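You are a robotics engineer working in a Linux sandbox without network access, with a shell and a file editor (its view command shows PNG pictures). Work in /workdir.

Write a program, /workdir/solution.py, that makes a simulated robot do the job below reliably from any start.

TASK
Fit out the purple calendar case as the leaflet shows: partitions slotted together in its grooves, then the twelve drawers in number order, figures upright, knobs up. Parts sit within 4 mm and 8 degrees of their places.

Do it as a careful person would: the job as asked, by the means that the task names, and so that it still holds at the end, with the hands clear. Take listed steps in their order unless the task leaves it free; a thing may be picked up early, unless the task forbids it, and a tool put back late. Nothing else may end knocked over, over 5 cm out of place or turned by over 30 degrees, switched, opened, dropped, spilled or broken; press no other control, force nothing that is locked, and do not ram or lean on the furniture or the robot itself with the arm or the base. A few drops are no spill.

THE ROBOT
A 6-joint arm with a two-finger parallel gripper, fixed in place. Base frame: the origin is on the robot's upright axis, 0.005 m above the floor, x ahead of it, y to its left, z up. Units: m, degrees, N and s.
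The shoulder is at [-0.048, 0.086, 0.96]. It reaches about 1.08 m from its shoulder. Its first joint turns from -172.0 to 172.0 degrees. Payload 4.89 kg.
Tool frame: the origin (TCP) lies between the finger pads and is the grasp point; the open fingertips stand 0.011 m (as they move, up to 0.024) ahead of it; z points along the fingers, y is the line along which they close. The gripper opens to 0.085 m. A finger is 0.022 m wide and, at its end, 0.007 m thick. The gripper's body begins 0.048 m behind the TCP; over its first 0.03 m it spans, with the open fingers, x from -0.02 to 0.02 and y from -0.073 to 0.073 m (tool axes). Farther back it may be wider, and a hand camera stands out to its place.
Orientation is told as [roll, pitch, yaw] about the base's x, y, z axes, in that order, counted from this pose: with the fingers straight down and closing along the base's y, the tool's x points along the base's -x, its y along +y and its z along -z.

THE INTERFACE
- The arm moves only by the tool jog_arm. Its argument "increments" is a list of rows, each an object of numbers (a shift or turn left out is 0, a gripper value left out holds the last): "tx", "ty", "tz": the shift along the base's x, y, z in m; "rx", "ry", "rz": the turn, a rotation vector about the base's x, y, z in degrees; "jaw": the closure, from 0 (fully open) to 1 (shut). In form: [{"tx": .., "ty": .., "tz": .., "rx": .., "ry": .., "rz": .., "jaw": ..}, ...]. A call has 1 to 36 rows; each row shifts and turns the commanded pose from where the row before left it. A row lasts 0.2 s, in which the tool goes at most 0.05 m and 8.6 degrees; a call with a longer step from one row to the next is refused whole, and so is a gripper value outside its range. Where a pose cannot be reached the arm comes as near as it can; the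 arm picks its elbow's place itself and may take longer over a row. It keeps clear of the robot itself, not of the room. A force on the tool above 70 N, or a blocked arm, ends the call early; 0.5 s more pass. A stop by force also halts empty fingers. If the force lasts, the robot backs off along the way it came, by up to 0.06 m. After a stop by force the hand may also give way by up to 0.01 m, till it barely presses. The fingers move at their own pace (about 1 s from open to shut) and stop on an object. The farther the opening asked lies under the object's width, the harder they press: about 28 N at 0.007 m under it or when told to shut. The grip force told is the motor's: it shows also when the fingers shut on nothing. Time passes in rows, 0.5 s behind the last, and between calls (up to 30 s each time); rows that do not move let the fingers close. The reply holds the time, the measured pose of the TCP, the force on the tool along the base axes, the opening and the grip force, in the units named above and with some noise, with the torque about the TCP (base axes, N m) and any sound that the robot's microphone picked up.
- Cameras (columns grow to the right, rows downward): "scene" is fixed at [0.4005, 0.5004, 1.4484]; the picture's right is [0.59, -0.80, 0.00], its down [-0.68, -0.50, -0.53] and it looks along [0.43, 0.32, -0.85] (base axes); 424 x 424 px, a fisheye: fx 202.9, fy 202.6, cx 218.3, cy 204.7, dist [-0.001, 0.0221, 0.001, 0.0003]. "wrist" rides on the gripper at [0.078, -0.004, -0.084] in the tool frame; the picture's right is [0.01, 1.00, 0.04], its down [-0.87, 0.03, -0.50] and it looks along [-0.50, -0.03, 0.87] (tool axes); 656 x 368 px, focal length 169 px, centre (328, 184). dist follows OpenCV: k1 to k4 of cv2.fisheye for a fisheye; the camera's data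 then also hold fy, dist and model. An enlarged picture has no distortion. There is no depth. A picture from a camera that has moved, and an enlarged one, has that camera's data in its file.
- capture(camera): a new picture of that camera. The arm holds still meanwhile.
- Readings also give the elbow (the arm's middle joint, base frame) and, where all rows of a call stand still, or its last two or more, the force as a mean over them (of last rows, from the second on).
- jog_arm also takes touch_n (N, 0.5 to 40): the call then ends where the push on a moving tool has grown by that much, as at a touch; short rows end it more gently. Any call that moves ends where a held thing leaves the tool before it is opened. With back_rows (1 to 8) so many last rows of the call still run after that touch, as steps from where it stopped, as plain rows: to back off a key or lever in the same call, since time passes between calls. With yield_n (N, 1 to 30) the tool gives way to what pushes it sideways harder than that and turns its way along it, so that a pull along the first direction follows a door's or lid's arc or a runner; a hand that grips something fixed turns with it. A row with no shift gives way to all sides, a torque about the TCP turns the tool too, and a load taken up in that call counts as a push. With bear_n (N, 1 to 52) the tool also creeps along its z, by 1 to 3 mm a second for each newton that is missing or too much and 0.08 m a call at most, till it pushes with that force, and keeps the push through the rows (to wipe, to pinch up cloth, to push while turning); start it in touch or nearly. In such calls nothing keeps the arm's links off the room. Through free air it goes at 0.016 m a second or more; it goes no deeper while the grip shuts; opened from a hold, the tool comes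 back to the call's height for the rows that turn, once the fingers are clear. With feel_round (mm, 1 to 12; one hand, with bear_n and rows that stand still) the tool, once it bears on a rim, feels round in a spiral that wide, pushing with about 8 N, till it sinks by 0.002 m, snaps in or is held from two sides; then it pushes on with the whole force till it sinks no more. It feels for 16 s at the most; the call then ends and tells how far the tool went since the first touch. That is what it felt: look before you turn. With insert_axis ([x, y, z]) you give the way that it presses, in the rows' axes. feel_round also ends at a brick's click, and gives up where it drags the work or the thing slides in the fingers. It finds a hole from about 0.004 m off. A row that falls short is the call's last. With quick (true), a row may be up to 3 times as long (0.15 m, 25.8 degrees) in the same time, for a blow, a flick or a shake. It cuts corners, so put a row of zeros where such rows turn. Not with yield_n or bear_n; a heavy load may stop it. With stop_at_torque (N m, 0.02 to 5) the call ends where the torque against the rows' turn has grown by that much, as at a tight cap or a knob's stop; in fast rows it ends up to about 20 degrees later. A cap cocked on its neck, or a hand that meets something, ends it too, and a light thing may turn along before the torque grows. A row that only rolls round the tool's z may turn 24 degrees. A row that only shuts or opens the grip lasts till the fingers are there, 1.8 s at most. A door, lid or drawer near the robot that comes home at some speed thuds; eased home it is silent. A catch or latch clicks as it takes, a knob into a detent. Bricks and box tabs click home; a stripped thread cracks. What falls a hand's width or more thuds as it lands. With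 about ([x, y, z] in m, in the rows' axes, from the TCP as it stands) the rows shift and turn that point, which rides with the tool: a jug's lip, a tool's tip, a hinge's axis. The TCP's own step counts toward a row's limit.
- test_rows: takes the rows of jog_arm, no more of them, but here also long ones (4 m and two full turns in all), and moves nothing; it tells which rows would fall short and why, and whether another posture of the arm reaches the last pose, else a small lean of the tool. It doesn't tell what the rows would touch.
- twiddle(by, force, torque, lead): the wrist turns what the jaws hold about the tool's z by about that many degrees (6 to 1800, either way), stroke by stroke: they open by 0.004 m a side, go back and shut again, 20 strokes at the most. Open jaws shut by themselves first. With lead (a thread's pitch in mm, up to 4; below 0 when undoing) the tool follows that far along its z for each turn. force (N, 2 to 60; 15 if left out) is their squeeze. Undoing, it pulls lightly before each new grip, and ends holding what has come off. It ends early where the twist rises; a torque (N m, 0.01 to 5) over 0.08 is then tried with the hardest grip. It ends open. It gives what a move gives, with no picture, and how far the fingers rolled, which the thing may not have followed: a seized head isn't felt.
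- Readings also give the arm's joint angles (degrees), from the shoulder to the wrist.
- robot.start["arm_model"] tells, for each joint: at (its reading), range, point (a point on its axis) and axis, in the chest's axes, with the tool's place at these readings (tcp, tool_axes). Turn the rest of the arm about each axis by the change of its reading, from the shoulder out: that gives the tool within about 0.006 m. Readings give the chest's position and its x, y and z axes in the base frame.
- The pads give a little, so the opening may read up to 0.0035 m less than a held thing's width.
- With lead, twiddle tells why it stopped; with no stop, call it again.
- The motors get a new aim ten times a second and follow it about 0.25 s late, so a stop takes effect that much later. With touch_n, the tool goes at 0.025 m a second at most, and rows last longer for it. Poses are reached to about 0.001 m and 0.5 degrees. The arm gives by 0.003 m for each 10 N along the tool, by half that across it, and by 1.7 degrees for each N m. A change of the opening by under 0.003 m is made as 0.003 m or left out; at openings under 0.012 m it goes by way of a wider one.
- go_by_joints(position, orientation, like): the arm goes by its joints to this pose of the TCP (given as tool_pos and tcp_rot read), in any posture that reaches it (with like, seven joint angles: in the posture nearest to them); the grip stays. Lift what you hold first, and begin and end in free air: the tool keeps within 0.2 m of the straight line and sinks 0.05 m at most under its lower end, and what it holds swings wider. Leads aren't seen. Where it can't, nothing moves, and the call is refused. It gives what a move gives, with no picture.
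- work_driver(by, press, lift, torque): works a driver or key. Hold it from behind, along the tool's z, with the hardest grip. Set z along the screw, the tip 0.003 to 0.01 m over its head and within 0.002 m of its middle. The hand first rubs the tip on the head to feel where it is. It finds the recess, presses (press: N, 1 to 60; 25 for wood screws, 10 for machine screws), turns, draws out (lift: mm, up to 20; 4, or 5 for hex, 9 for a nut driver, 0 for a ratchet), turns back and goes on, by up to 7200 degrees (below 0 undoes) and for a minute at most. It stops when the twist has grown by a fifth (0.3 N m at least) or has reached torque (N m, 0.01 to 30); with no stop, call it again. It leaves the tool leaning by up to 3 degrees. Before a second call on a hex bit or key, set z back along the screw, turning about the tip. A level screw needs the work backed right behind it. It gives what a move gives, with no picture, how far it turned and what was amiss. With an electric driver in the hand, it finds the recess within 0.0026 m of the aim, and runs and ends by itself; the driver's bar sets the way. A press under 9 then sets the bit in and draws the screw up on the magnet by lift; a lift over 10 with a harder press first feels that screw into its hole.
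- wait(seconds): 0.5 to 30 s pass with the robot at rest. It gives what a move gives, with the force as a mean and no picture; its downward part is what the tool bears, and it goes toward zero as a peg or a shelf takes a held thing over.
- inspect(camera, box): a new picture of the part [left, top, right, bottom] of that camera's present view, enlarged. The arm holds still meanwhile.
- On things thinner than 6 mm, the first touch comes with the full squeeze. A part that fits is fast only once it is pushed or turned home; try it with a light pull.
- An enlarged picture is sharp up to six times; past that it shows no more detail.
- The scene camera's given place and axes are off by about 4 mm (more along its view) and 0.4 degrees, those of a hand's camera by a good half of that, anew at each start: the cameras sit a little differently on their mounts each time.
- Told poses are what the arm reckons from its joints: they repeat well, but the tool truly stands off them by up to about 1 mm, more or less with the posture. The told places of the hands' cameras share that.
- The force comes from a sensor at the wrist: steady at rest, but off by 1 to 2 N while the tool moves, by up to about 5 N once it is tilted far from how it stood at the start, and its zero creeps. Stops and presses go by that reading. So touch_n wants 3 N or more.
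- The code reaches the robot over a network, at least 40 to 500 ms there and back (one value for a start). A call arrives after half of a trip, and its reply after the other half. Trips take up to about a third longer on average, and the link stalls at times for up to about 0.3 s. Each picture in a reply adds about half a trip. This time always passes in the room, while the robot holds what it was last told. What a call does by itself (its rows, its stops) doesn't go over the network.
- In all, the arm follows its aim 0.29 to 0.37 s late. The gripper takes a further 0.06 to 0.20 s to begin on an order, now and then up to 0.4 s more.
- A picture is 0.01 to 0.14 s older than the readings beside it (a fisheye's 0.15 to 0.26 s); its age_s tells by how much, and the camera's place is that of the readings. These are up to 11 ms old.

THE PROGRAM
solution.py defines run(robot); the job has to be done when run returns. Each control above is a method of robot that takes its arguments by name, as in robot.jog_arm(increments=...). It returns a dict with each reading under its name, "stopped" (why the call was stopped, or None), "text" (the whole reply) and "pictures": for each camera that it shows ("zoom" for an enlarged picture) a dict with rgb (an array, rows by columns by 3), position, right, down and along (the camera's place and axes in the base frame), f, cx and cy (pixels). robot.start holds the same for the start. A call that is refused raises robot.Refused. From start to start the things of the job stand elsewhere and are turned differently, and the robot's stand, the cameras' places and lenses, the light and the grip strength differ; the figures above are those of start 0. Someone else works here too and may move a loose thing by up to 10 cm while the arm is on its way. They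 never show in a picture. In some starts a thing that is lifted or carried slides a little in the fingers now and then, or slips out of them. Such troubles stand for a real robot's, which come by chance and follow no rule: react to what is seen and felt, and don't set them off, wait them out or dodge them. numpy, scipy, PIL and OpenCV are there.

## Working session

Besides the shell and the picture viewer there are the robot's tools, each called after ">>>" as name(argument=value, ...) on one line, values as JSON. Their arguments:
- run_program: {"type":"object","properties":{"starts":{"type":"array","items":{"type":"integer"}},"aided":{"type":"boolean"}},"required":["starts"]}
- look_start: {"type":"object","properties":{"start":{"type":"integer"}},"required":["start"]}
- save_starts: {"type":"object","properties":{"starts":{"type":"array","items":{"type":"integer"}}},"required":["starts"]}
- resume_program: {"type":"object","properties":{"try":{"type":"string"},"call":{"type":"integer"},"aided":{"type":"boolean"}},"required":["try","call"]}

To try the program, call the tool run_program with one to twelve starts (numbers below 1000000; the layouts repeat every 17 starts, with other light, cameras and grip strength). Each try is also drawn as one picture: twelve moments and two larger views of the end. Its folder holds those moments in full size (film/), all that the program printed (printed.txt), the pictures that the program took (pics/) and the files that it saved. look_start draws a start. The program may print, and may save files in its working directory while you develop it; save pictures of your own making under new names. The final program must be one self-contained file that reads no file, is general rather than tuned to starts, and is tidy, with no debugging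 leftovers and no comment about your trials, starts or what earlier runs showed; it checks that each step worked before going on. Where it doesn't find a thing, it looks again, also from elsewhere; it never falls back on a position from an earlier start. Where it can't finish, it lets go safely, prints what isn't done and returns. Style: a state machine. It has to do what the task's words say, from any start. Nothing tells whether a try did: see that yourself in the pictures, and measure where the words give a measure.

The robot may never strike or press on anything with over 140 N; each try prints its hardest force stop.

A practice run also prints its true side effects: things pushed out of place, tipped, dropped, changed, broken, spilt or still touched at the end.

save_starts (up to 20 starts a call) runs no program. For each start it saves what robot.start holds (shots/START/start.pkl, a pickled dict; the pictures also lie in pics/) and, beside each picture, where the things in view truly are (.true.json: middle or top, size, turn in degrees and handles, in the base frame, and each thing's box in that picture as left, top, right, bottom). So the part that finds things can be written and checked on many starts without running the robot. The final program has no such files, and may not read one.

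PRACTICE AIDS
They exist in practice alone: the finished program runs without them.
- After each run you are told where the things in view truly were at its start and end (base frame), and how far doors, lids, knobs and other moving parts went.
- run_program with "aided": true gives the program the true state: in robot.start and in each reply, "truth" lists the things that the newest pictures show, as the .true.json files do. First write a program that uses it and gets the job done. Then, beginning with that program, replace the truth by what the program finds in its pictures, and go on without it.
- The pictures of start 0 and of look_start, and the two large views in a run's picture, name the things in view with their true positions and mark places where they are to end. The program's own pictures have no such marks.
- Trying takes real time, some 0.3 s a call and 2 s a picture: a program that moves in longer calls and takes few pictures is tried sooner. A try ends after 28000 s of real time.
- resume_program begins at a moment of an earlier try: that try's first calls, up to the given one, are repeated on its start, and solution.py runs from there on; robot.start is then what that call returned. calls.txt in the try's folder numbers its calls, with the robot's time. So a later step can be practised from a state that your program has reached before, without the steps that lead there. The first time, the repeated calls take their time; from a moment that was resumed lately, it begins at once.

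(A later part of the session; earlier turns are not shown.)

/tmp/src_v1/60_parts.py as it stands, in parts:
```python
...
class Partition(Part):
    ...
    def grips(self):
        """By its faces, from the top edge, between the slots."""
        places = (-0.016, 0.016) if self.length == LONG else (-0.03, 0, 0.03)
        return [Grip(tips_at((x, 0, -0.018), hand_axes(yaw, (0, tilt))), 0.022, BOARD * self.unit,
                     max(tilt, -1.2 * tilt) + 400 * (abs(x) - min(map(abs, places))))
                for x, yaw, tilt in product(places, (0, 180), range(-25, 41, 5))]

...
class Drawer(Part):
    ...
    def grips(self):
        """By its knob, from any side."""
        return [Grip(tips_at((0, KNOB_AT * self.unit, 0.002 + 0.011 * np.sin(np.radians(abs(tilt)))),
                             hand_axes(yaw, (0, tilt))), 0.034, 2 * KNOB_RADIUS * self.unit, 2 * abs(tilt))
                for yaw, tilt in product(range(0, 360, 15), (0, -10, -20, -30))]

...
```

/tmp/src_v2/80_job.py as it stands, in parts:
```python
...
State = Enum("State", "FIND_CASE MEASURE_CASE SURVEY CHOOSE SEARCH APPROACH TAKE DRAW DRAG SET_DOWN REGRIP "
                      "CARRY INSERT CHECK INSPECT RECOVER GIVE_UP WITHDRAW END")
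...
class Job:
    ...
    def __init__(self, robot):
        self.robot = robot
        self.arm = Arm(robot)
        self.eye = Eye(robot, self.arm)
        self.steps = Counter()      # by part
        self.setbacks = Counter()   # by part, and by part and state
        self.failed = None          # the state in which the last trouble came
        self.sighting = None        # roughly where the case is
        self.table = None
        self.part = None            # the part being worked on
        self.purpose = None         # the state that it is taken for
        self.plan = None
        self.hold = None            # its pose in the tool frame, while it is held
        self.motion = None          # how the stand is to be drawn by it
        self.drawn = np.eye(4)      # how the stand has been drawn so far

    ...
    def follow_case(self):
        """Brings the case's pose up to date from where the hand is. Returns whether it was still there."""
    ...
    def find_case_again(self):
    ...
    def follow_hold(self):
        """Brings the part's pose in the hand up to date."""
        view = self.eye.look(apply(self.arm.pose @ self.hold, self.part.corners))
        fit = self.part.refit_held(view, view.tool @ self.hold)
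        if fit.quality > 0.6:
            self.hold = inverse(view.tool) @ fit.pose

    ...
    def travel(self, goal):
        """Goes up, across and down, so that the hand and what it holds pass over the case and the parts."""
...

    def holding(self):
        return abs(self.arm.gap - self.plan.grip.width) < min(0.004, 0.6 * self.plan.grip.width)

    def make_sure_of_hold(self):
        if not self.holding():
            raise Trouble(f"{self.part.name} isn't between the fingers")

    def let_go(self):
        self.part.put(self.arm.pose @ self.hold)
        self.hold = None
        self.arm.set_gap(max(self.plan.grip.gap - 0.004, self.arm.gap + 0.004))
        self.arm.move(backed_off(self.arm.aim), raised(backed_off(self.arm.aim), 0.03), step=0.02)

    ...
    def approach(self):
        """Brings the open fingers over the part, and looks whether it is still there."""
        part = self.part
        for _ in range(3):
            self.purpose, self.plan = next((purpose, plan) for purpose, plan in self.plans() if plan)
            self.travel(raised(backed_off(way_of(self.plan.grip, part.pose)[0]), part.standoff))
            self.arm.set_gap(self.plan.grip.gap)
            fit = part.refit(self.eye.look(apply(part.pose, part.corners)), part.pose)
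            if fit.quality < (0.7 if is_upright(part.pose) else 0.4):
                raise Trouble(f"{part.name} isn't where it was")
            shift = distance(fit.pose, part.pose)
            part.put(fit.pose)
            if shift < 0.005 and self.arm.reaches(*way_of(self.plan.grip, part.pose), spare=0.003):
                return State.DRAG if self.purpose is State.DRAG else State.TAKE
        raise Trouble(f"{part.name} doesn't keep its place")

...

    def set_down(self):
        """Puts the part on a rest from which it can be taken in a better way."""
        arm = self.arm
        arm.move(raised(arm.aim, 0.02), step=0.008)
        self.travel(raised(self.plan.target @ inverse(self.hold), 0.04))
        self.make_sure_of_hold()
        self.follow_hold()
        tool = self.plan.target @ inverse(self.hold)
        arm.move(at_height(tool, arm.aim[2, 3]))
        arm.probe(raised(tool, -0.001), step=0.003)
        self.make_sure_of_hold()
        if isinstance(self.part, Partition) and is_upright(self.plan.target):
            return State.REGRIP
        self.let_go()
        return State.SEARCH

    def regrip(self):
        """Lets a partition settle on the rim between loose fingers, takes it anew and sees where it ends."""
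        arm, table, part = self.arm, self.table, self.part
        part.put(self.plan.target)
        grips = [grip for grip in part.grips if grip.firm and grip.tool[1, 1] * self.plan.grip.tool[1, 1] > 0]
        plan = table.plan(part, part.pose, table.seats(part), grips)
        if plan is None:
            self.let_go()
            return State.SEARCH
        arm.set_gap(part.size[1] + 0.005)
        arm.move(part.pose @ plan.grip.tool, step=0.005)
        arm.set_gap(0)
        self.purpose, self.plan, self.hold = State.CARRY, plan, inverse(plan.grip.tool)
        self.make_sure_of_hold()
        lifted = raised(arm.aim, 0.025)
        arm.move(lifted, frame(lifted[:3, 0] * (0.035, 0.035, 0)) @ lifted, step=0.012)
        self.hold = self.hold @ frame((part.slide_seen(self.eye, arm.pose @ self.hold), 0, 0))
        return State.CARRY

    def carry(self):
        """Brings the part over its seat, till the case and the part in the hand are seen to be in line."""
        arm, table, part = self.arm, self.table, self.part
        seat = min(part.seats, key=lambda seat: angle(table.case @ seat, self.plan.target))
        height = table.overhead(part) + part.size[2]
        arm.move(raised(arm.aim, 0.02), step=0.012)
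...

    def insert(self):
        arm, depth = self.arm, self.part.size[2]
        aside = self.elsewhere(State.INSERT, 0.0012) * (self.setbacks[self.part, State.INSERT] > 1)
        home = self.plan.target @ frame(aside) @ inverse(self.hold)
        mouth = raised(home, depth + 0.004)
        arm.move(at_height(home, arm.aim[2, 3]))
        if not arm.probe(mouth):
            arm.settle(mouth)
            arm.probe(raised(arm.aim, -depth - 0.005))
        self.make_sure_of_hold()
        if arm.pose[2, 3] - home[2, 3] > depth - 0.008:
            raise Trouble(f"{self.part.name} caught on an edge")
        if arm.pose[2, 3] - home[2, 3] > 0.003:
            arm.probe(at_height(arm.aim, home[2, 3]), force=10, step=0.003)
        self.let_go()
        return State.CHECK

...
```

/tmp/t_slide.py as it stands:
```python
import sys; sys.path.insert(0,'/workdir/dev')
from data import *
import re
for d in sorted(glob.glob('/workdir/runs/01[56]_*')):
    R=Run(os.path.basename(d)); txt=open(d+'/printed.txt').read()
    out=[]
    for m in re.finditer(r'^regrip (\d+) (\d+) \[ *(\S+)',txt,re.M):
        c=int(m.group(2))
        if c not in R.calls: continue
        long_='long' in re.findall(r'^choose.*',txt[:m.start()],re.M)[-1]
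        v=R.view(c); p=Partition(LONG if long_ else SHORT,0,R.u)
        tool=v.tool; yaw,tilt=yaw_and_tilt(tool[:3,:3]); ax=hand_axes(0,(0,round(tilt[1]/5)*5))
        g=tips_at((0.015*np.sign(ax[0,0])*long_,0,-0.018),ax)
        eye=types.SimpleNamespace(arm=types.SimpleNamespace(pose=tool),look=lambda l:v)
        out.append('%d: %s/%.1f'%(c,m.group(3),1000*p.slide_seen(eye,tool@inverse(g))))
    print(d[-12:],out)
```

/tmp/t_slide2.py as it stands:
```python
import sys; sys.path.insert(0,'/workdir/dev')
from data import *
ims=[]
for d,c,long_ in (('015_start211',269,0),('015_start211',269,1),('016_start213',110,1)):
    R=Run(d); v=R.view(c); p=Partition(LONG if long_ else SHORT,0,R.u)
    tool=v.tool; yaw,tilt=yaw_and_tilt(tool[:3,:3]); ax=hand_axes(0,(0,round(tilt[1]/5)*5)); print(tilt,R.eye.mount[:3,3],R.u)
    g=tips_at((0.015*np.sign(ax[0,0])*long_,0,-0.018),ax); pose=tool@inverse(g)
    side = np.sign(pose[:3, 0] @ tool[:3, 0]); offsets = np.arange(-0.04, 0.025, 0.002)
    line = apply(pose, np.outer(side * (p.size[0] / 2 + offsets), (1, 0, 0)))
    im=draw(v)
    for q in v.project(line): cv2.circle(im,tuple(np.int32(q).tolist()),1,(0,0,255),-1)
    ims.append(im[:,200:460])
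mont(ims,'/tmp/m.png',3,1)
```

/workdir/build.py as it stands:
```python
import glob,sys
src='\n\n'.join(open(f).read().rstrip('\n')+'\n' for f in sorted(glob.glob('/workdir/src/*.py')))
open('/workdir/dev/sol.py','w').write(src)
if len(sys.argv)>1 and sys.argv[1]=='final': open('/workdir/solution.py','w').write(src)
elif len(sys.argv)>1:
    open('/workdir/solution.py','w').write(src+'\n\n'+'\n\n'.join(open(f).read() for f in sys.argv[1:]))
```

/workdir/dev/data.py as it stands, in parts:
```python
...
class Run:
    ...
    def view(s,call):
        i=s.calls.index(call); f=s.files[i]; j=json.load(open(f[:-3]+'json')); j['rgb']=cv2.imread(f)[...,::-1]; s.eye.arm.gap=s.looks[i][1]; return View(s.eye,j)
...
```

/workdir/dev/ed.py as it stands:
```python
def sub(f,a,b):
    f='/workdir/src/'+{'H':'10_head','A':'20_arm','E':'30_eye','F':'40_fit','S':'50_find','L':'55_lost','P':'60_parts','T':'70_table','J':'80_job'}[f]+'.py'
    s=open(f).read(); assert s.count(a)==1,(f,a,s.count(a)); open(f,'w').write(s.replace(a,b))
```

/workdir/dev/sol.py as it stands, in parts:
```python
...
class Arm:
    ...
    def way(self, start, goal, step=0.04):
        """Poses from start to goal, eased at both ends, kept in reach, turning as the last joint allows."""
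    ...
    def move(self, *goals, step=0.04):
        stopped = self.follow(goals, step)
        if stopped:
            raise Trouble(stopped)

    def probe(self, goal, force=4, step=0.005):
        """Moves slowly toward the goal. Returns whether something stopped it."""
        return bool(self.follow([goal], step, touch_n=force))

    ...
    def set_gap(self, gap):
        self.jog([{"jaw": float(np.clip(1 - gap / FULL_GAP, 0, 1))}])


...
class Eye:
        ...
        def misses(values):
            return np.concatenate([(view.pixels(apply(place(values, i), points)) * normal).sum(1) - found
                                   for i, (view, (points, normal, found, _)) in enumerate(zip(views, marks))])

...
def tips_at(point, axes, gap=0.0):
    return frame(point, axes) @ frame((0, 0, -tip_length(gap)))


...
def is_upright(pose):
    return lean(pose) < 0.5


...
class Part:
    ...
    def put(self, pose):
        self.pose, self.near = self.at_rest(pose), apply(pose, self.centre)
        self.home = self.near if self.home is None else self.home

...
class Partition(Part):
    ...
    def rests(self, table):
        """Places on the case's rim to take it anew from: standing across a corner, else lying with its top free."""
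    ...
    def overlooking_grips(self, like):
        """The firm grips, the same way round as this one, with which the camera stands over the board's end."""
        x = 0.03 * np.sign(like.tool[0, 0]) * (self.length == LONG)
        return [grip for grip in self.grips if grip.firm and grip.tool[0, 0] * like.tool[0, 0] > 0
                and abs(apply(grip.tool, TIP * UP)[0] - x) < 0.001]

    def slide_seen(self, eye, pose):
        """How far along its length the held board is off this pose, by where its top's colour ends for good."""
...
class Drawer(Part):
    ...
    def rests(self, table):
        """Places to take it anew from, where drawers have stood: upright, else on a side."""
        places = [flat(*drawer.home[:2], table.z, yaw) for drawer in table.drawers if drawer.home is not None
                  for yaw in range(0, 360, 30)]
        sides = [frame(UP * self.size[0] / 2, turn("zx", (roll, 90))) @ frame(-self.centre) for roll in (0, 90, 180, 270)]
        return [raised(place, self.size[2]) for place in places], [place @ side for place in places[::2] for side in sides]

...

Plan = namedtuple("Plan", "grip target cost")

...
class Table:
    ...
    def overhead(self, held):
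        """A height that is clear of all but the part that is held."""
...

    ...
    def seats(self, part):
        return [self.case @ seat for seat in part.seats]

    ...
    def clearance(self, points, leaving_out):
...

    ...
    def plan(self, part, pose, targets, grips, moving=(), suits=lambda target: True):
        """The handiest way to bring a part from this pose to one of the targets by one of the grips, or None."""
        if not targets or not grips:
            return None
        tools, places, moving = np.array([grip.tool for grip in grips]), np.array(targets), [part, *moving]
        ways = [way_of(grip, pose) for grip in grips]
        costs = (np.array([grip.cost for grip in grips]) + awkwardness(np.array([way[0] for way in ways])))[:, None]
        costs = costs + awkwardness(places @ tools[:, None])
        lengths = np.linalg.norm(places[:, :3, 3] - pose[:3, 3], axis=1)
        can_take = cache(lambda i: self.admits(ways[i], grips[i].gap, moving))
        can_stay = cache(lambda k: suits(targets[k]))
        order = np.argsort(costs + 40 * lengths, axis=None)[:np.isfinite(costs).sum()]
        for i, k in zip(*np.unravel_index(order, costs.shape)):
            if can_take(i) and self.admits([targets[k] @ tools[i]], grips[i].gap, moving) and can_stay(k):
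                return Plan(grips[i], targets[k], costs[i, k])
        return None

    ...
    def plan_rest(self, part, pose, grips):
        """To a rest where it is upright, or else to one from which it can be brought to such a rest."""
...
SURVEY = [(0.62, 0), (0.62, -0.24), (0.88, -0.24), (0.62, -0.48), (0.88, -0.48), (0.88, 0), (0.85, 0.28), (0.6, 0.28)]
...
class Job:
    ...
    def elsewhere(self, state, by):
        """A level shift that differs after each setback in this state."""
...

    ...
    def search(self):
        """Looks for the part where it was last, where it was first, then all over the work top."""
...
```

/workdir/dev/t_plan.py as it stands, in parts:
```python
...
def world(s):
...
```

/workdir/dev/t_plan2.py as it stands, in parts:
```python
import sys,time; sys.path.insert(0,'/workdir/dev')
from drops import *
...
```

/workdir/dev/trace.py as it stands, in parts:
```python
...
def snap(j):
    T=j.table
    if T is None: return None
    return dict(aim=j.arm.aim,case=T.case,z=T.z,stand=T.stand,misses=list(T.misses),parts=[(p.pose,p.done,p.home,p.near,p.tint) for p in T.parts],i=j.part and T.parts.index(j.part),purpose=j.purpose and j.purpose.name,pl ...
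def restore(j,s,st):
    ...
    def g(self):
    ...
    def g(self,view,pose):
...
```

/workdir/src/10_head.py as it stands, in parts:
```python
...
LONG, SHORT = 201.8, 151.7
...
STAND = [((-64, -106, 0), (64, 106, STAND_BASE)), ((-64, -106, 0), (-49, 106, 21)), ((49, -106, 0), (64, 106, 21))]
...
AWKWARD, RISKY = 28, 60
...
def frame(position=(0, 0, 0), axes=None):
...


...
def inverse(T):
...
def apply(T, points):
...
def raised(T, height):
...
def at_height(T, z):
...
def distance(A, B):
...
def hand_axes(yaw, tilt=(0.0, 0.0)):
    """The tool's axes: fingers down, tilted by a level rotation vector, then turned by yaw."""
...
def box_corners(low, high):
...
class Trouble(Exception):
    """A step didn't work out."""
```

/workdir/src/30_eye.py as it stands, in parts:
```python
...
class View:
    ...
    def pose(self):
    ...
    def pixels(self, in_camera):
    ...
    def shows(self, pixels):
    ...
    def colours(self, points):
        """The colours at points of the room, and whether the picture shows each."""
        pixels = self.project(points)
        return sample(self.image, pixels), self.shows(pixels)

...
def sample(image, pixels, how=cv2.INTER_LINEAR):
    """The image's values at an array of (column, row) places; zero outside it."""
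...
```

View /tmp/m.png

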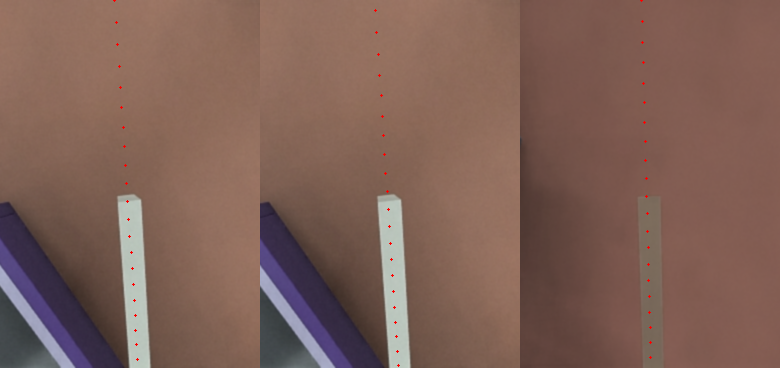

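```bash
cd /workdir && cat >> /tmp/t_slide2.py <<'EOF'
for d,c,long_ in (('015_start211',269,0),('016_start213',110,1)):
    R=Run(d); v=R.view(c); p=Partition(LONG if long_ else SHORT,0,R.u)
    tool=v.tool; ax=hand_axes(0); g=tips_at((0.015*np.sign(ax[0,0])*long_,0,-0.018),ax); pose=tool@inverse(g)
    side = np.sign(pose[:3, 0] @ tool[:3, 0]); offsets = np.arange(-0.04, 0.025, 0.0001)
    line = apply(pose, np.outer(side * (p.size[0] / 2 + offsets), (1, 0, 0))); colours,shown=v.colours(line)
    shade = np.pad(cv2.GaussianBlur(np.log(colours[shown] + 12), (1, 7), 0), ((50, 50), (0, 0)), "edge")
    change = np.min([np.linalg.norm(np.roll(shade, -after, 0) - np.roll(shade, before, 0), axis=1)[50:-50] for before, after in ((6, 6), (6, 50), (50, 6))], axis=0)
    print(offsets[shown][[0,-1]],change[:len(change)//10*10].reshape(-1,10).max(1),change[-5:])
EOF
python3 /tmp/t_slide2.py | tail -5
```

```text
[-0.08  0.09] [ 0.08 -0.   -0.09] 0.0009584902270854164
[-0.02  0.02] [0.29 0.01 0.01 0.01 0.01 0.01 0.01 0.01 0.01 0.01 0.01 0.01 0.02 0.02 0.01 0.01 0.01 0.02 0.01 0.01 0.22 0.99 0.81 0.04 0.02 0.04 0.04 0.04 0.05 0.02 0.06 0.06 0.02 0.03 0.04 0.02 0.02 0.02 0.02
 0.03 0.01] [0.01 0.01 0.01 0.01 0.01]
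[-0.02  0.02] [0.1  0.02 0.01 0.01 0.01 0.01 0.01 0.01 0.01 0.03 0.03 0.01 0.01 0.01 0.01 0.01 0.01 0.02 0.01 0.01 0.17 0.2  0.07 0.01 0.01 0.01 0.01 0.02 0.03 0.01 0.01 0.02 0.01 0.01 0.01 0.01 0.01 0.01 0.01
 0.   0.26] [0.26 0.26 0.26 0.26 0.26]
```

```bash
cd /workdir && cat > /tmp/e2.py <<'EOF'
import sys; sys.path.insert(0,'/workdir/dev')
from ed import sub
sub('E','''        return sample(self.image, pixels), self.shows(pixels)''','''        return sample(self.image, pixels.clip(0, np.subtract(self.open.shape[::-1], 1))), self.shows(pixels)''')
sub('J','''        self.plan = None
        self.hold''','''        self.doubted = None         # the pose at which it last wasn't seen from the hand
        self.plan = None
        self.hold''')
sub('J','''            if fit.quality < (0.7 if is_upright(part.pose) else 0.4):
                raise Trouble(f"{part.name} isn't where it was")
            shift = distance(fit.pose, part.pose)
            part.put(fit.pose)
            if shift < 0.005 and''','''            before = part.pose
            if fit.quality > (0.7 if is_upright(before) else 0.4):
                part.put(fit.pose)
            elif not self.plan.grip.scoop and (self.doubted is None or distance(self.doubted, before) > 0.003):
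                self.doubted = before
                raise Trouble(f"{part.name} isn't where it was")
            if distance(before, part.pose) < 0.005 and''')
a=open('/workdir/src/80_job.py').read()
i=a.index('    def set_down(self)'); j=a.index('    def insert(self)')
a=a[:i]+'''    def set_down(self):
        """Puts the part on a rest from which it can be taken in a better way."""
        arm, on_rim = self.arm, isinstance(self.part, Partition)
        self.line_up(on_rim)
        tool = self.plan.target @ inverse(self.hold)
        arm.move(at_height(tool, arm.aim[2, 3]))
        arm.probe(raised(tool, -0.001), step=0.003)
        self.make_sure_of_hold()
        if distance(arm.pose, tool) > 0.022:
            self.table.misses.append(self.plan.target @ self.plan.grip.tool)
            raise Trouble(f"{self.part.name} met something")
        if on_rim and is_upright(self.plan.target):
            return State.REGRIP
        self.let_go()
        return State.SEARCH

    def regrip(self):
        """Lets a partition settle on the rim between loose fingers, takes it anew and sees where it ends."""
        arm, table, part, rest = self.arm, self.table, self.part, self.plan.target
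        part.put(rest)
        plan = table.plan(part, rest, table.seats(part), part.overlooking_grips(self.plan.grip))
        if plan is None:
            self.let_go()
            return State.SEARCH
        arm.set_gap(part.size[1] + 0.005)
        arm.move(rest @ plan.grip.tool, step=0.005)
        arm.set_gap(0)
        self.purpose, self.plan, self.hold = State.CARRY, plan, inverse(plan.grip.tool)
        self.make_sure_of_hold()
        lifted = raised(arm.aim, 0.025)
        arm.move(lifted, frame(lifted[:3, 0] * (0.035, 0.035, 0)) @ lifted, step=0.012)
        slide = part.slide_seen(self.eye, arm.pose @ self.hold)
        self.hold = self.hold @ frame((slide, 0, 0))
        if abs(slide) > 0.006:
            self.purpose, self.plan = State.SET_DOWN, plan._replace(target=rest)
        return self.purpose

    def carry(self):
        self.line_up(True)
        return State.INSERT

'''+a[j:]
a=a.replace('''    def holding(self):''','''    def line_up(self, with_case):
        """Brings the part over its target, till it is seen to be in line with it."""
        arm, table, part = self.arm, self.table, self.part
        place = inverse(self.plan.case) @ self.plan.target
        height = max(0.04, table.overhead(part) - apply(self.plan.target, part.corners)[:, 2].min())
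        arm.move(raised(arm.aim, 0.02), step=0.012)
        for _ in range(5):
            self.travel(raised(self.plan.target, height) @ inverse(self.hold))
            self.make_sure_of_hold()
            if with_case:
                if not self.follow_case():
                    self.find_case_again()
                self.plan = self.plan._replace(target=table.case @ place, case=table.case)
            self.follow_hold()
            if distance(arm.pose @ self.hold, raised(self.plan.target, height)) < 0.004:
                return
        raise Trouble(f"{part.name} doesn't come in line with its place")

    def holding(self):''')
open('/workdir/src/80_job.py','w').write(a)
sub('T','''Plan = namedtuple("Plan", "grip target cost")''','''# How a part is taken, where it is to go, how awkward that is, and where the case stood when this was planned.
Plan = namedtuple("Plan", "grip target cost case")''')
sub('T','''Plan(grips[i], targets[k], costs[i, k])''','''Plan(grips[i], targets[k], costs[i, k], self.case)''')
EOF
python3 /tmp/e2.py && sed -i 's/j.plan.target,j.plan.cost)/*j.plan[1:])/' dev/trace.py && grep -n "height" src/80_job.py | head -20
```

```text
79:        views = [self.look_at(centre, 0.19, across * aside + UP * height)
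80:                 for aside, height in ((-0.06, 0.3), (0.05, 0.3), (0.16, 0.26))]
123:        self.arm.move(*(at_height(T, max(z, T[2, 3])) for T in (start, goal)), goal)
129:        height = max(0.04, table.overhead(part) - apply(self.plan.target, part.corners)[:, 2].min())
132:            self.travel(raised(self.plan.target, height) @ inverse(self.hold))
139:            if distance(arm.pose @ self.hold, raised(self.plan.target, height)) < 0.004:
194:        """Finds the case's height and size from two sides, then its front, then all of it more closely."""
214:        views += [self.look_at(case[:3, 3], 0.13, turn("z", yaw) @ (-back_off, 0, height), yaw)
215:                  for yaw, back_off, height in ((80, 0.07, 0.2), (0, 0.1, 0.19), (0, 0.0, 0.18), (-80, 0.07, 0.2))]
250:        if table.height_in_seat(part) is not None and self.setbacks[part, State.CHECK] < 2:
343:        arm.move(at_height(tool, arm.aim[2, 3]))
384:        arm.move(at_height(home, arm.aim[2, 3]))
392:            arm.probe(at_height(arm.aim, home[2, 3]), force=10, step=0.003)
399:        doubt = self.setbacks[part] or (table.height_in_seat(part) or 1) > 0.002
```

```bash
cd /workdir && cat > /tmp/e3.py <<'EOF'
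import sys; sys.path.insert(0,'/workdir/dev')
from ed import sub
sub('J','''            if self.failed is State.INSERT and isinstance(part, Partition):
                rest = self.table.plan_rest(part, raised(arm.pose @ self.hold, 0.02), [self.plan.grip])''','''            if self.failed is State.SET_DOWN or (self.failed is State.INSERT and isinstance(part, Partition)):
                rest = self.table.plan_rest(part, raised(arm.pose @ self.hold, 0.02), [self.plan.grip._replace(scoop=())])''')
sub('J','''        for place in places + list(np.add(SURVEY, (0, table.case[1, 3]))):
            centre = np.r_[place, table.z + 0.03] + self.elsewhere(State.SEARCH, 0.04)
''','''        for visit, place in enumerate(2 * places + list(np.add(SURVEY, (0, table.case[1, 3])))):
            centre = np.r_[place, table.z + 0.03] + self.elsewhere(State.SEARCH, 0.04, visit)
''')
sub('J','''    def elsewhere(self, state, by):
        """A level shift that differs after each setback in this state."""
        again = self.setbacks[self.part, state]
''','''    def elsewhere(self, state, by, again=0):
        """A level shift that differs after each setback in this state."""
        again += self.setbacks[self.part, state]
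''')
EOF
python3 /tmp/e3.py; cat > /tmp/q.py <<'EOF'
import re,glob,numpy as np
for d in sorted(glob.glob('/workdir/runs/01[56]_*')):
    qs=[];out=[]
    for l in open(d+'/printed.txt'):
        m=re.match(r' +note_part \[\(([\d.]+), (\[.*?\])',l)
        if l.startswith('    note_part'): qs.append((float(m.group(1)),eval(m.group(2))) if m else (0,[0,0,0]))
        if l.startswith('search'):
            m=re.search(r'\[\((\[.*?\]), ',l)
            if m and qs:
                t=np.array(eval(m.group(1)))*1000
                out.append(' '.join(('%.2f'%q).lstrip('0')+('' if np.linalg.norm(t-p)<9 else 'F') for q,p in qs if q>0.3)+('(%d)'%len(qs) if len(qs)>1 else ''))
            qs=[]
    print(d[-3:],' | '.join(out))
EOF
python3 /tmp/q.py
```

```text
210 .81 | .86 | .75 | .73 | .94 | .95 | .98 | 1.01 | 1.02 | .90 | .97 | .93 | .81 | .95
211 .84 | 1.05 | .58F .48F .89(3) | .97 | 1.06 | .87 | .91 | .98 | .98 | 1.04 | 1.08 | 1.05 | 1.01 | .94 | .99 | .97 | .84 | .97
212 .86 | 1.01 | .93 | .95 | .93 | .94 | .94 | .95 | .88 | 1.03 | .52F .93(2) | .93 | .86 | .96 | .93 | .94 | .89 | .76 | .80 | .80 | .77 | .96 | .85
213 .71 | .91 | .83 | .91 | .85 | .90 | .90 | .82 | .88 | .89 | .89 | .90
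214 .98 | .81 | .75 | .93 | 1.01 | 1.00 | 1.02 | 1.00 | 1.00 | 1.02 | 1.03 | 1.02 | .98 | 1.00 | 1.00 | .97 | .98
216 .95 | .44F .40F .86(3) | .98 | .88 | .62 .59F .54 .42F .52F .51F .87(8) | .72 | .71 | .43F .79(2)
213 .79 | .91 | .94
214 .97 | .82 | .63 | .86 | .76 | .52 .42F .32F .32F .50F .60F .61F .35F(10) | .76 | .35F .36F .34F .43F .75(8) | .75
216 .89 | .82 | .82 | .84 | .88 | .87 | .85 | .85 | .85 | .89 | .94 | .94 | .93 | .93 | .94 | .94 | .94
```

```bash
cd /workdir && python3 build.py dev/spy.py dev/trace.py && python3 /tmp/t_slide.py | grep -E "211|016_start213" && timeout 550 python3 dev/t_plan2.py '014_start21[249]' | grep -v -E "\| SEAT firm c[0-9]+ [^|]*s$" | cut -c1-220 | head -20
```

```text
015_start211 ['85: 0.4/1.0', '202: 3.8/-3.9', '269: 0.6/-0.5', '479: -1.2/-1.3', '596: 0.6/-0.8']
016_start213 ['110: 0./-0.2', '197: 0./0.2']
212:p1 lean 90 z 48 case 1 None | DRAG face c0 yaw0/0 tilt0/0 ->lean90 d40 40.1s
212:p2 lean 121 z 12 case 0 None | DRAG face c0 yaw-0/-0 tilt0/0 ->lean121 d40 4.6s
212:p4 lean 93 z 18 case 0 None | DRAG face c0 yaw0/0 tilt0/0 ->lean93 d40 7.0s
214:p2 lean 119 z 12 case 0 None | DRAG face c0 yaw-0/-0 tilt0/0 ->lean119 d40 5.7s
214:p4 lean 90 z 2 case 0 None | DRAG face c0 yaw-0/-0 tilt0/0 ->lean90 d40 5.5s
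219:p4 lean 90 z 49 case 1 None | DRAG face c0 yaw0/0 tilt0/0 ->lean90 d40 11.3s
```

```bash
cd /workdir && cat dev/t_plan.py | head -30; cat dev/drops.py; ls runs | tr '\n' ' '; nproc
```

```text
import sys,time,json; sys.path.insert(0,'/workdir/dev')
from data import *
names='one two three four five six seven eight nine ten eleven twelve'.split()
def world(s):
    st=pickle.load(open(f'/workdir/shots/{s}/start.pkl','rb')); arm=Arm(types.SimpleNamespace(start=st)); tr={}
    for f in glob.glob(f'/workdir/shots/{s}/**/*.true.json',recursive=True):
        j=json.load(open(f)); j=j if isinstance(j,list) else next(v for v in j.values() if isinstance(v,list))
        for t in j: tr[(t['name'],tuple(t.get('centre',())))]=t
    tr=list(tr.values()); cs=[t for t in tr if 'case' in t['name']][0]; u=cs['size'][0]/210.6
    T=Table(arm,flat(*cs['centre'][:2],cs['foot_top_z'][1],cs['yaw']),u)
    ps=sorted([t for t in tr if t['name'].endswith('partition')],key=lambda t:(t['name'],t['centre'][0]))
    for p,t in zip(T.partitions,ps): p.pose=flat(*t['centre'][:2],t['foot_top_z'][1],t['yaw'])
    for t in tr:
        if 'drawer' in t['name']: T.drawers[names.index(t['name'].split()[1])].pose=flat(*t['centre'][:2],T.z+DEPTH*u,t['yaw'])
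    return T
if __name__=='__main__':
  for s in range(17):
    T=world(s); t0=time.time(); out=[]
    for p in T.parts:
        out.append('?' if p.pose is None else '%.0f'%T.plan(p,p.pose,T.seats(p))[1])
    t1=time.time(); p,pl=T.plan_draw()
    print(s,*out,'|',None if p is None else (T.parts.index(p),((pl.target[:2,3]-p.pose[:2,3])*1000).round(),round(wrap(heading(pl.target)-heading(p.pose)))),'%.1f %.1f'%(t1-t0,time.time()-t1))
import sys; sys.path.insert(0,'/workdir/dev')
from data import *
NAMES='one two three four five six seven eight nine ten eleven twelve'.split()
def samples(pat='014_*'):
    for d in sorted(glob.glob('/workdir/runs/'+pat)):
        L=pickle.load(open(d+'/log.pkl','rb')); eye=types.SimpleNamespace(mount=L['mount'],correction=L['correction'])
        arm=Arm(types.SimpleNamespace(start=L['start']))
        T0=Table(arm,L['log'][0]['case'],L['unit'])
        for e in L['log']:
            s=types.SimpleNamespace(**e); s.name=d[-3:]+':'+(str(s.i-4) if s.i>4 else 'p%d'%s.i); s.u=L['unit']; s.first=L['first']; vs=[]
            for w in e['views']:
                v=View.__new__(View); v.__dict__.update(w); v.eye=eye; v.image=v.image.astype(np.float32); vs.append(v)
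            s.views=vs; s.T=T=T0; T.case=e['case']
            for p,f,(pose,done) in zip(T.parts,L['first'],e['parts']):
                if f is not None: p.put(p.at_rest(f))
                p.pose,p.done=pose,done
            P=L['first'][:5]; st=at_height(min(P,key=lambda A:sum(distance(A,o) for o in P)),T.z); T.stand=[(st,box_corners(*b)*T.unit) for b in STAND]
            s.part=T.parts[s.i]
            s.true=[t for t in s.truth if (('day %s '%NAMES[s.i-5]) if s.i>4 else ('long' if s.i<2 else 'short')) in t['name']]
            yield s
002_start0 003_start2 005_start2 006_start2 007_start15 007_start2 007_start6 008_start2 009_start1 009_start10 009_start12 009_start16 009_start3 009_start4 009_start5 009_start7 010_start102 010_start105 010_start107 010_start108 010_start109 010_start110 010_start112 010_start113 010_start115 010_start118 011_start102 011_start107 011_start112 011_start113 012_start105 012_start112 012_start113 013_start200 013_start201 013_start202 013_start203 013_start204 013_start205 013_start206 013_start207 013_start208 013_start209 014_start210 014_start211 014_start212 014_start213 014_start214 014_start216 014_start217 014_start218 014_start219 014_start223 015_start210 015_start211 015_start212 015_start213 015_start214 015_start216 016_start213 016_start214 016_start216 2
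```

```bash
cd /workdir && sed -i 's/p.pose=flat(\*t\[.centre.\]\[:2\],t\[.foot_top_z.\]\[1\],t\[.yaw.\])/p.put(flat(*t["centre"][:2],t["foot_top_z"][1],t["yaw"]))/; s/\.pose=flat(\*t\[.centre.\]\[:2\],T.z+DEPTH\*u,t\[.yaw.\])/.put(flat(*t["centre"][:2],T.z+DEPTH*u,t["yaw"]))/' dev/t_plan.py && cat > dev/t_rests.py <<'EOF'
import sys,time; sys.path.insert(0,'/workdir/dev')
from t_plan import *
for s in map(int,sys.argv[1:]):
    T=world(s); P=[p.pose for p in T.partitions if p.pose is not None]; st=at_height(min(P,key=lambda A:sum(distance(A,o) for o in P)),T.z); T.stand=[(st,box_corners(*b)*T.unit) for b in STAND]
    out=[]
    for i in (0,2):
        p=T.parts[i]
        for q in T.parts[:i]: q.done=True
        t0=time.time(); pts=np.vstack([p.skin,p.corners])
        up,ly=([R for R in rests if T.clearance(apply(R,pts),[p])>p.elbow_room] for rests in p.rests(T))
        on=[g for g in p.grips if g.cost<RISKY]; sub=ly[::max(1,len(ly)//25)]
        ok=[T.plan(p,R,up,on) for R in sub]
        out.append('%d up %d ly, ok %d/%d %.0fs'%(len(up),len(ly),sum(o is not None for o in ok),len(sub),time.time()-t0))
    print(s,out,flush=True)
EOF
(timeout 570 python3 dev/t_rests.py 0 1 2 3 4 5 6 7 8 > /tmp/a.txt 2>&1 & timeout 570 python3 dev/t_rests.py 9 10 11 12 13 14 15 16 > /tmp/b.txt 2>&1; wait); cat /tmp/a.txt /tmp/b.txt
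```

```text
0 ['24 up 234 ly, ok 7/26 8s', '24 up 132 ly, ok 0/27 6s']
1 ['24 up 228 ly, ok 11/26 8s', '24 up 84 ly, ok 3/28 5s']
2 ['24 up 236 ly, ok 8/27 8s', '24 up 134 ly, ok 2/27 6s']
3 ['24 up 232 ly, ok 11/26 8s', '24 up 82 ly, ok 3/28 6s']
4 ['24 up 228 ly, ok 5/26 7s', '24 up 84 ly, ok 0/28 5s']
5 ['24 up 236 ly, ok 11/27 8s', '24 up 84 ly, ok 3/28 6s']
6 ['24 up 238 ly, ok 14/27 9s', '24 up 182 ly, ok 3/26 7s']
7 ['24 up 226 ly, ok 10/26 7s', '24 up 84 ly, ok 3/28 5s']
8 ['24 up 234 ly, ok 5/26 6s', '24 up 88 ly, ok 0/30 4s']
9 ['24 up 222 ly, ok 13/28 8s', '24 up 84 ly, ok 3/28 6s']
10 ['24 up 236 ly, ok 10/27 8s', '24 up 84 ly, ok 3/28 6s']
11 ['24 up 238 ly, ok 13/27 8s', '24 up 84 ly, ok 3/28 6s']
12 ['24 up 230 ly, ok 14/26 9s', '24 up 132 ly, ok 5/27 7s']
13 ['24 up 232 ly, ok 12/26 8s', '24 up 84 ly, ok 3/28 6s']
14 ['24 up 226 ly, ok 8/26 7s', '24 up 84 ly, ok 3/28 5s']
15 ['24 up 230 ly, ok 15/26 7s', '24 up 84 ly, ok 3/28 5s']
16 ['24 up 234 ly, ok 10/26 7s', '24 up 84 ly, ok 3/28 5s']
```

```bash
cd /workdir && cat > /tmp/e4.py <<'EOF'
import sys; sys.path.insert(0,'/workdir/dev')
from ed import sub
sub('T','''        onward = [grip for grip in part.grips if grip.cost < RISKY]
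        return self.plan(part, pose, upright, grips) or self.plan(
            part, pose, lying, grips, suits=lambda rest: self.plan(part, rest, upright, onward))''','''        plan = self.plan(part, pose, upright, grips)
        for onward in [grip for grip in part.grips if grip.cost < RISKY], part.grips:
            plan = plan or self.plan(part, pose, lying, grips, suits=lambda T: self.plan(part, T, upright, onward))
        return plan''')
EOF
python3 /tmp/e4.py && python3 build.py dev/spy.py dev/trace.py && python3 -m pyflakes solution.py 2>&1 | head
```

```text
python3.13: No module named pyflakes
```

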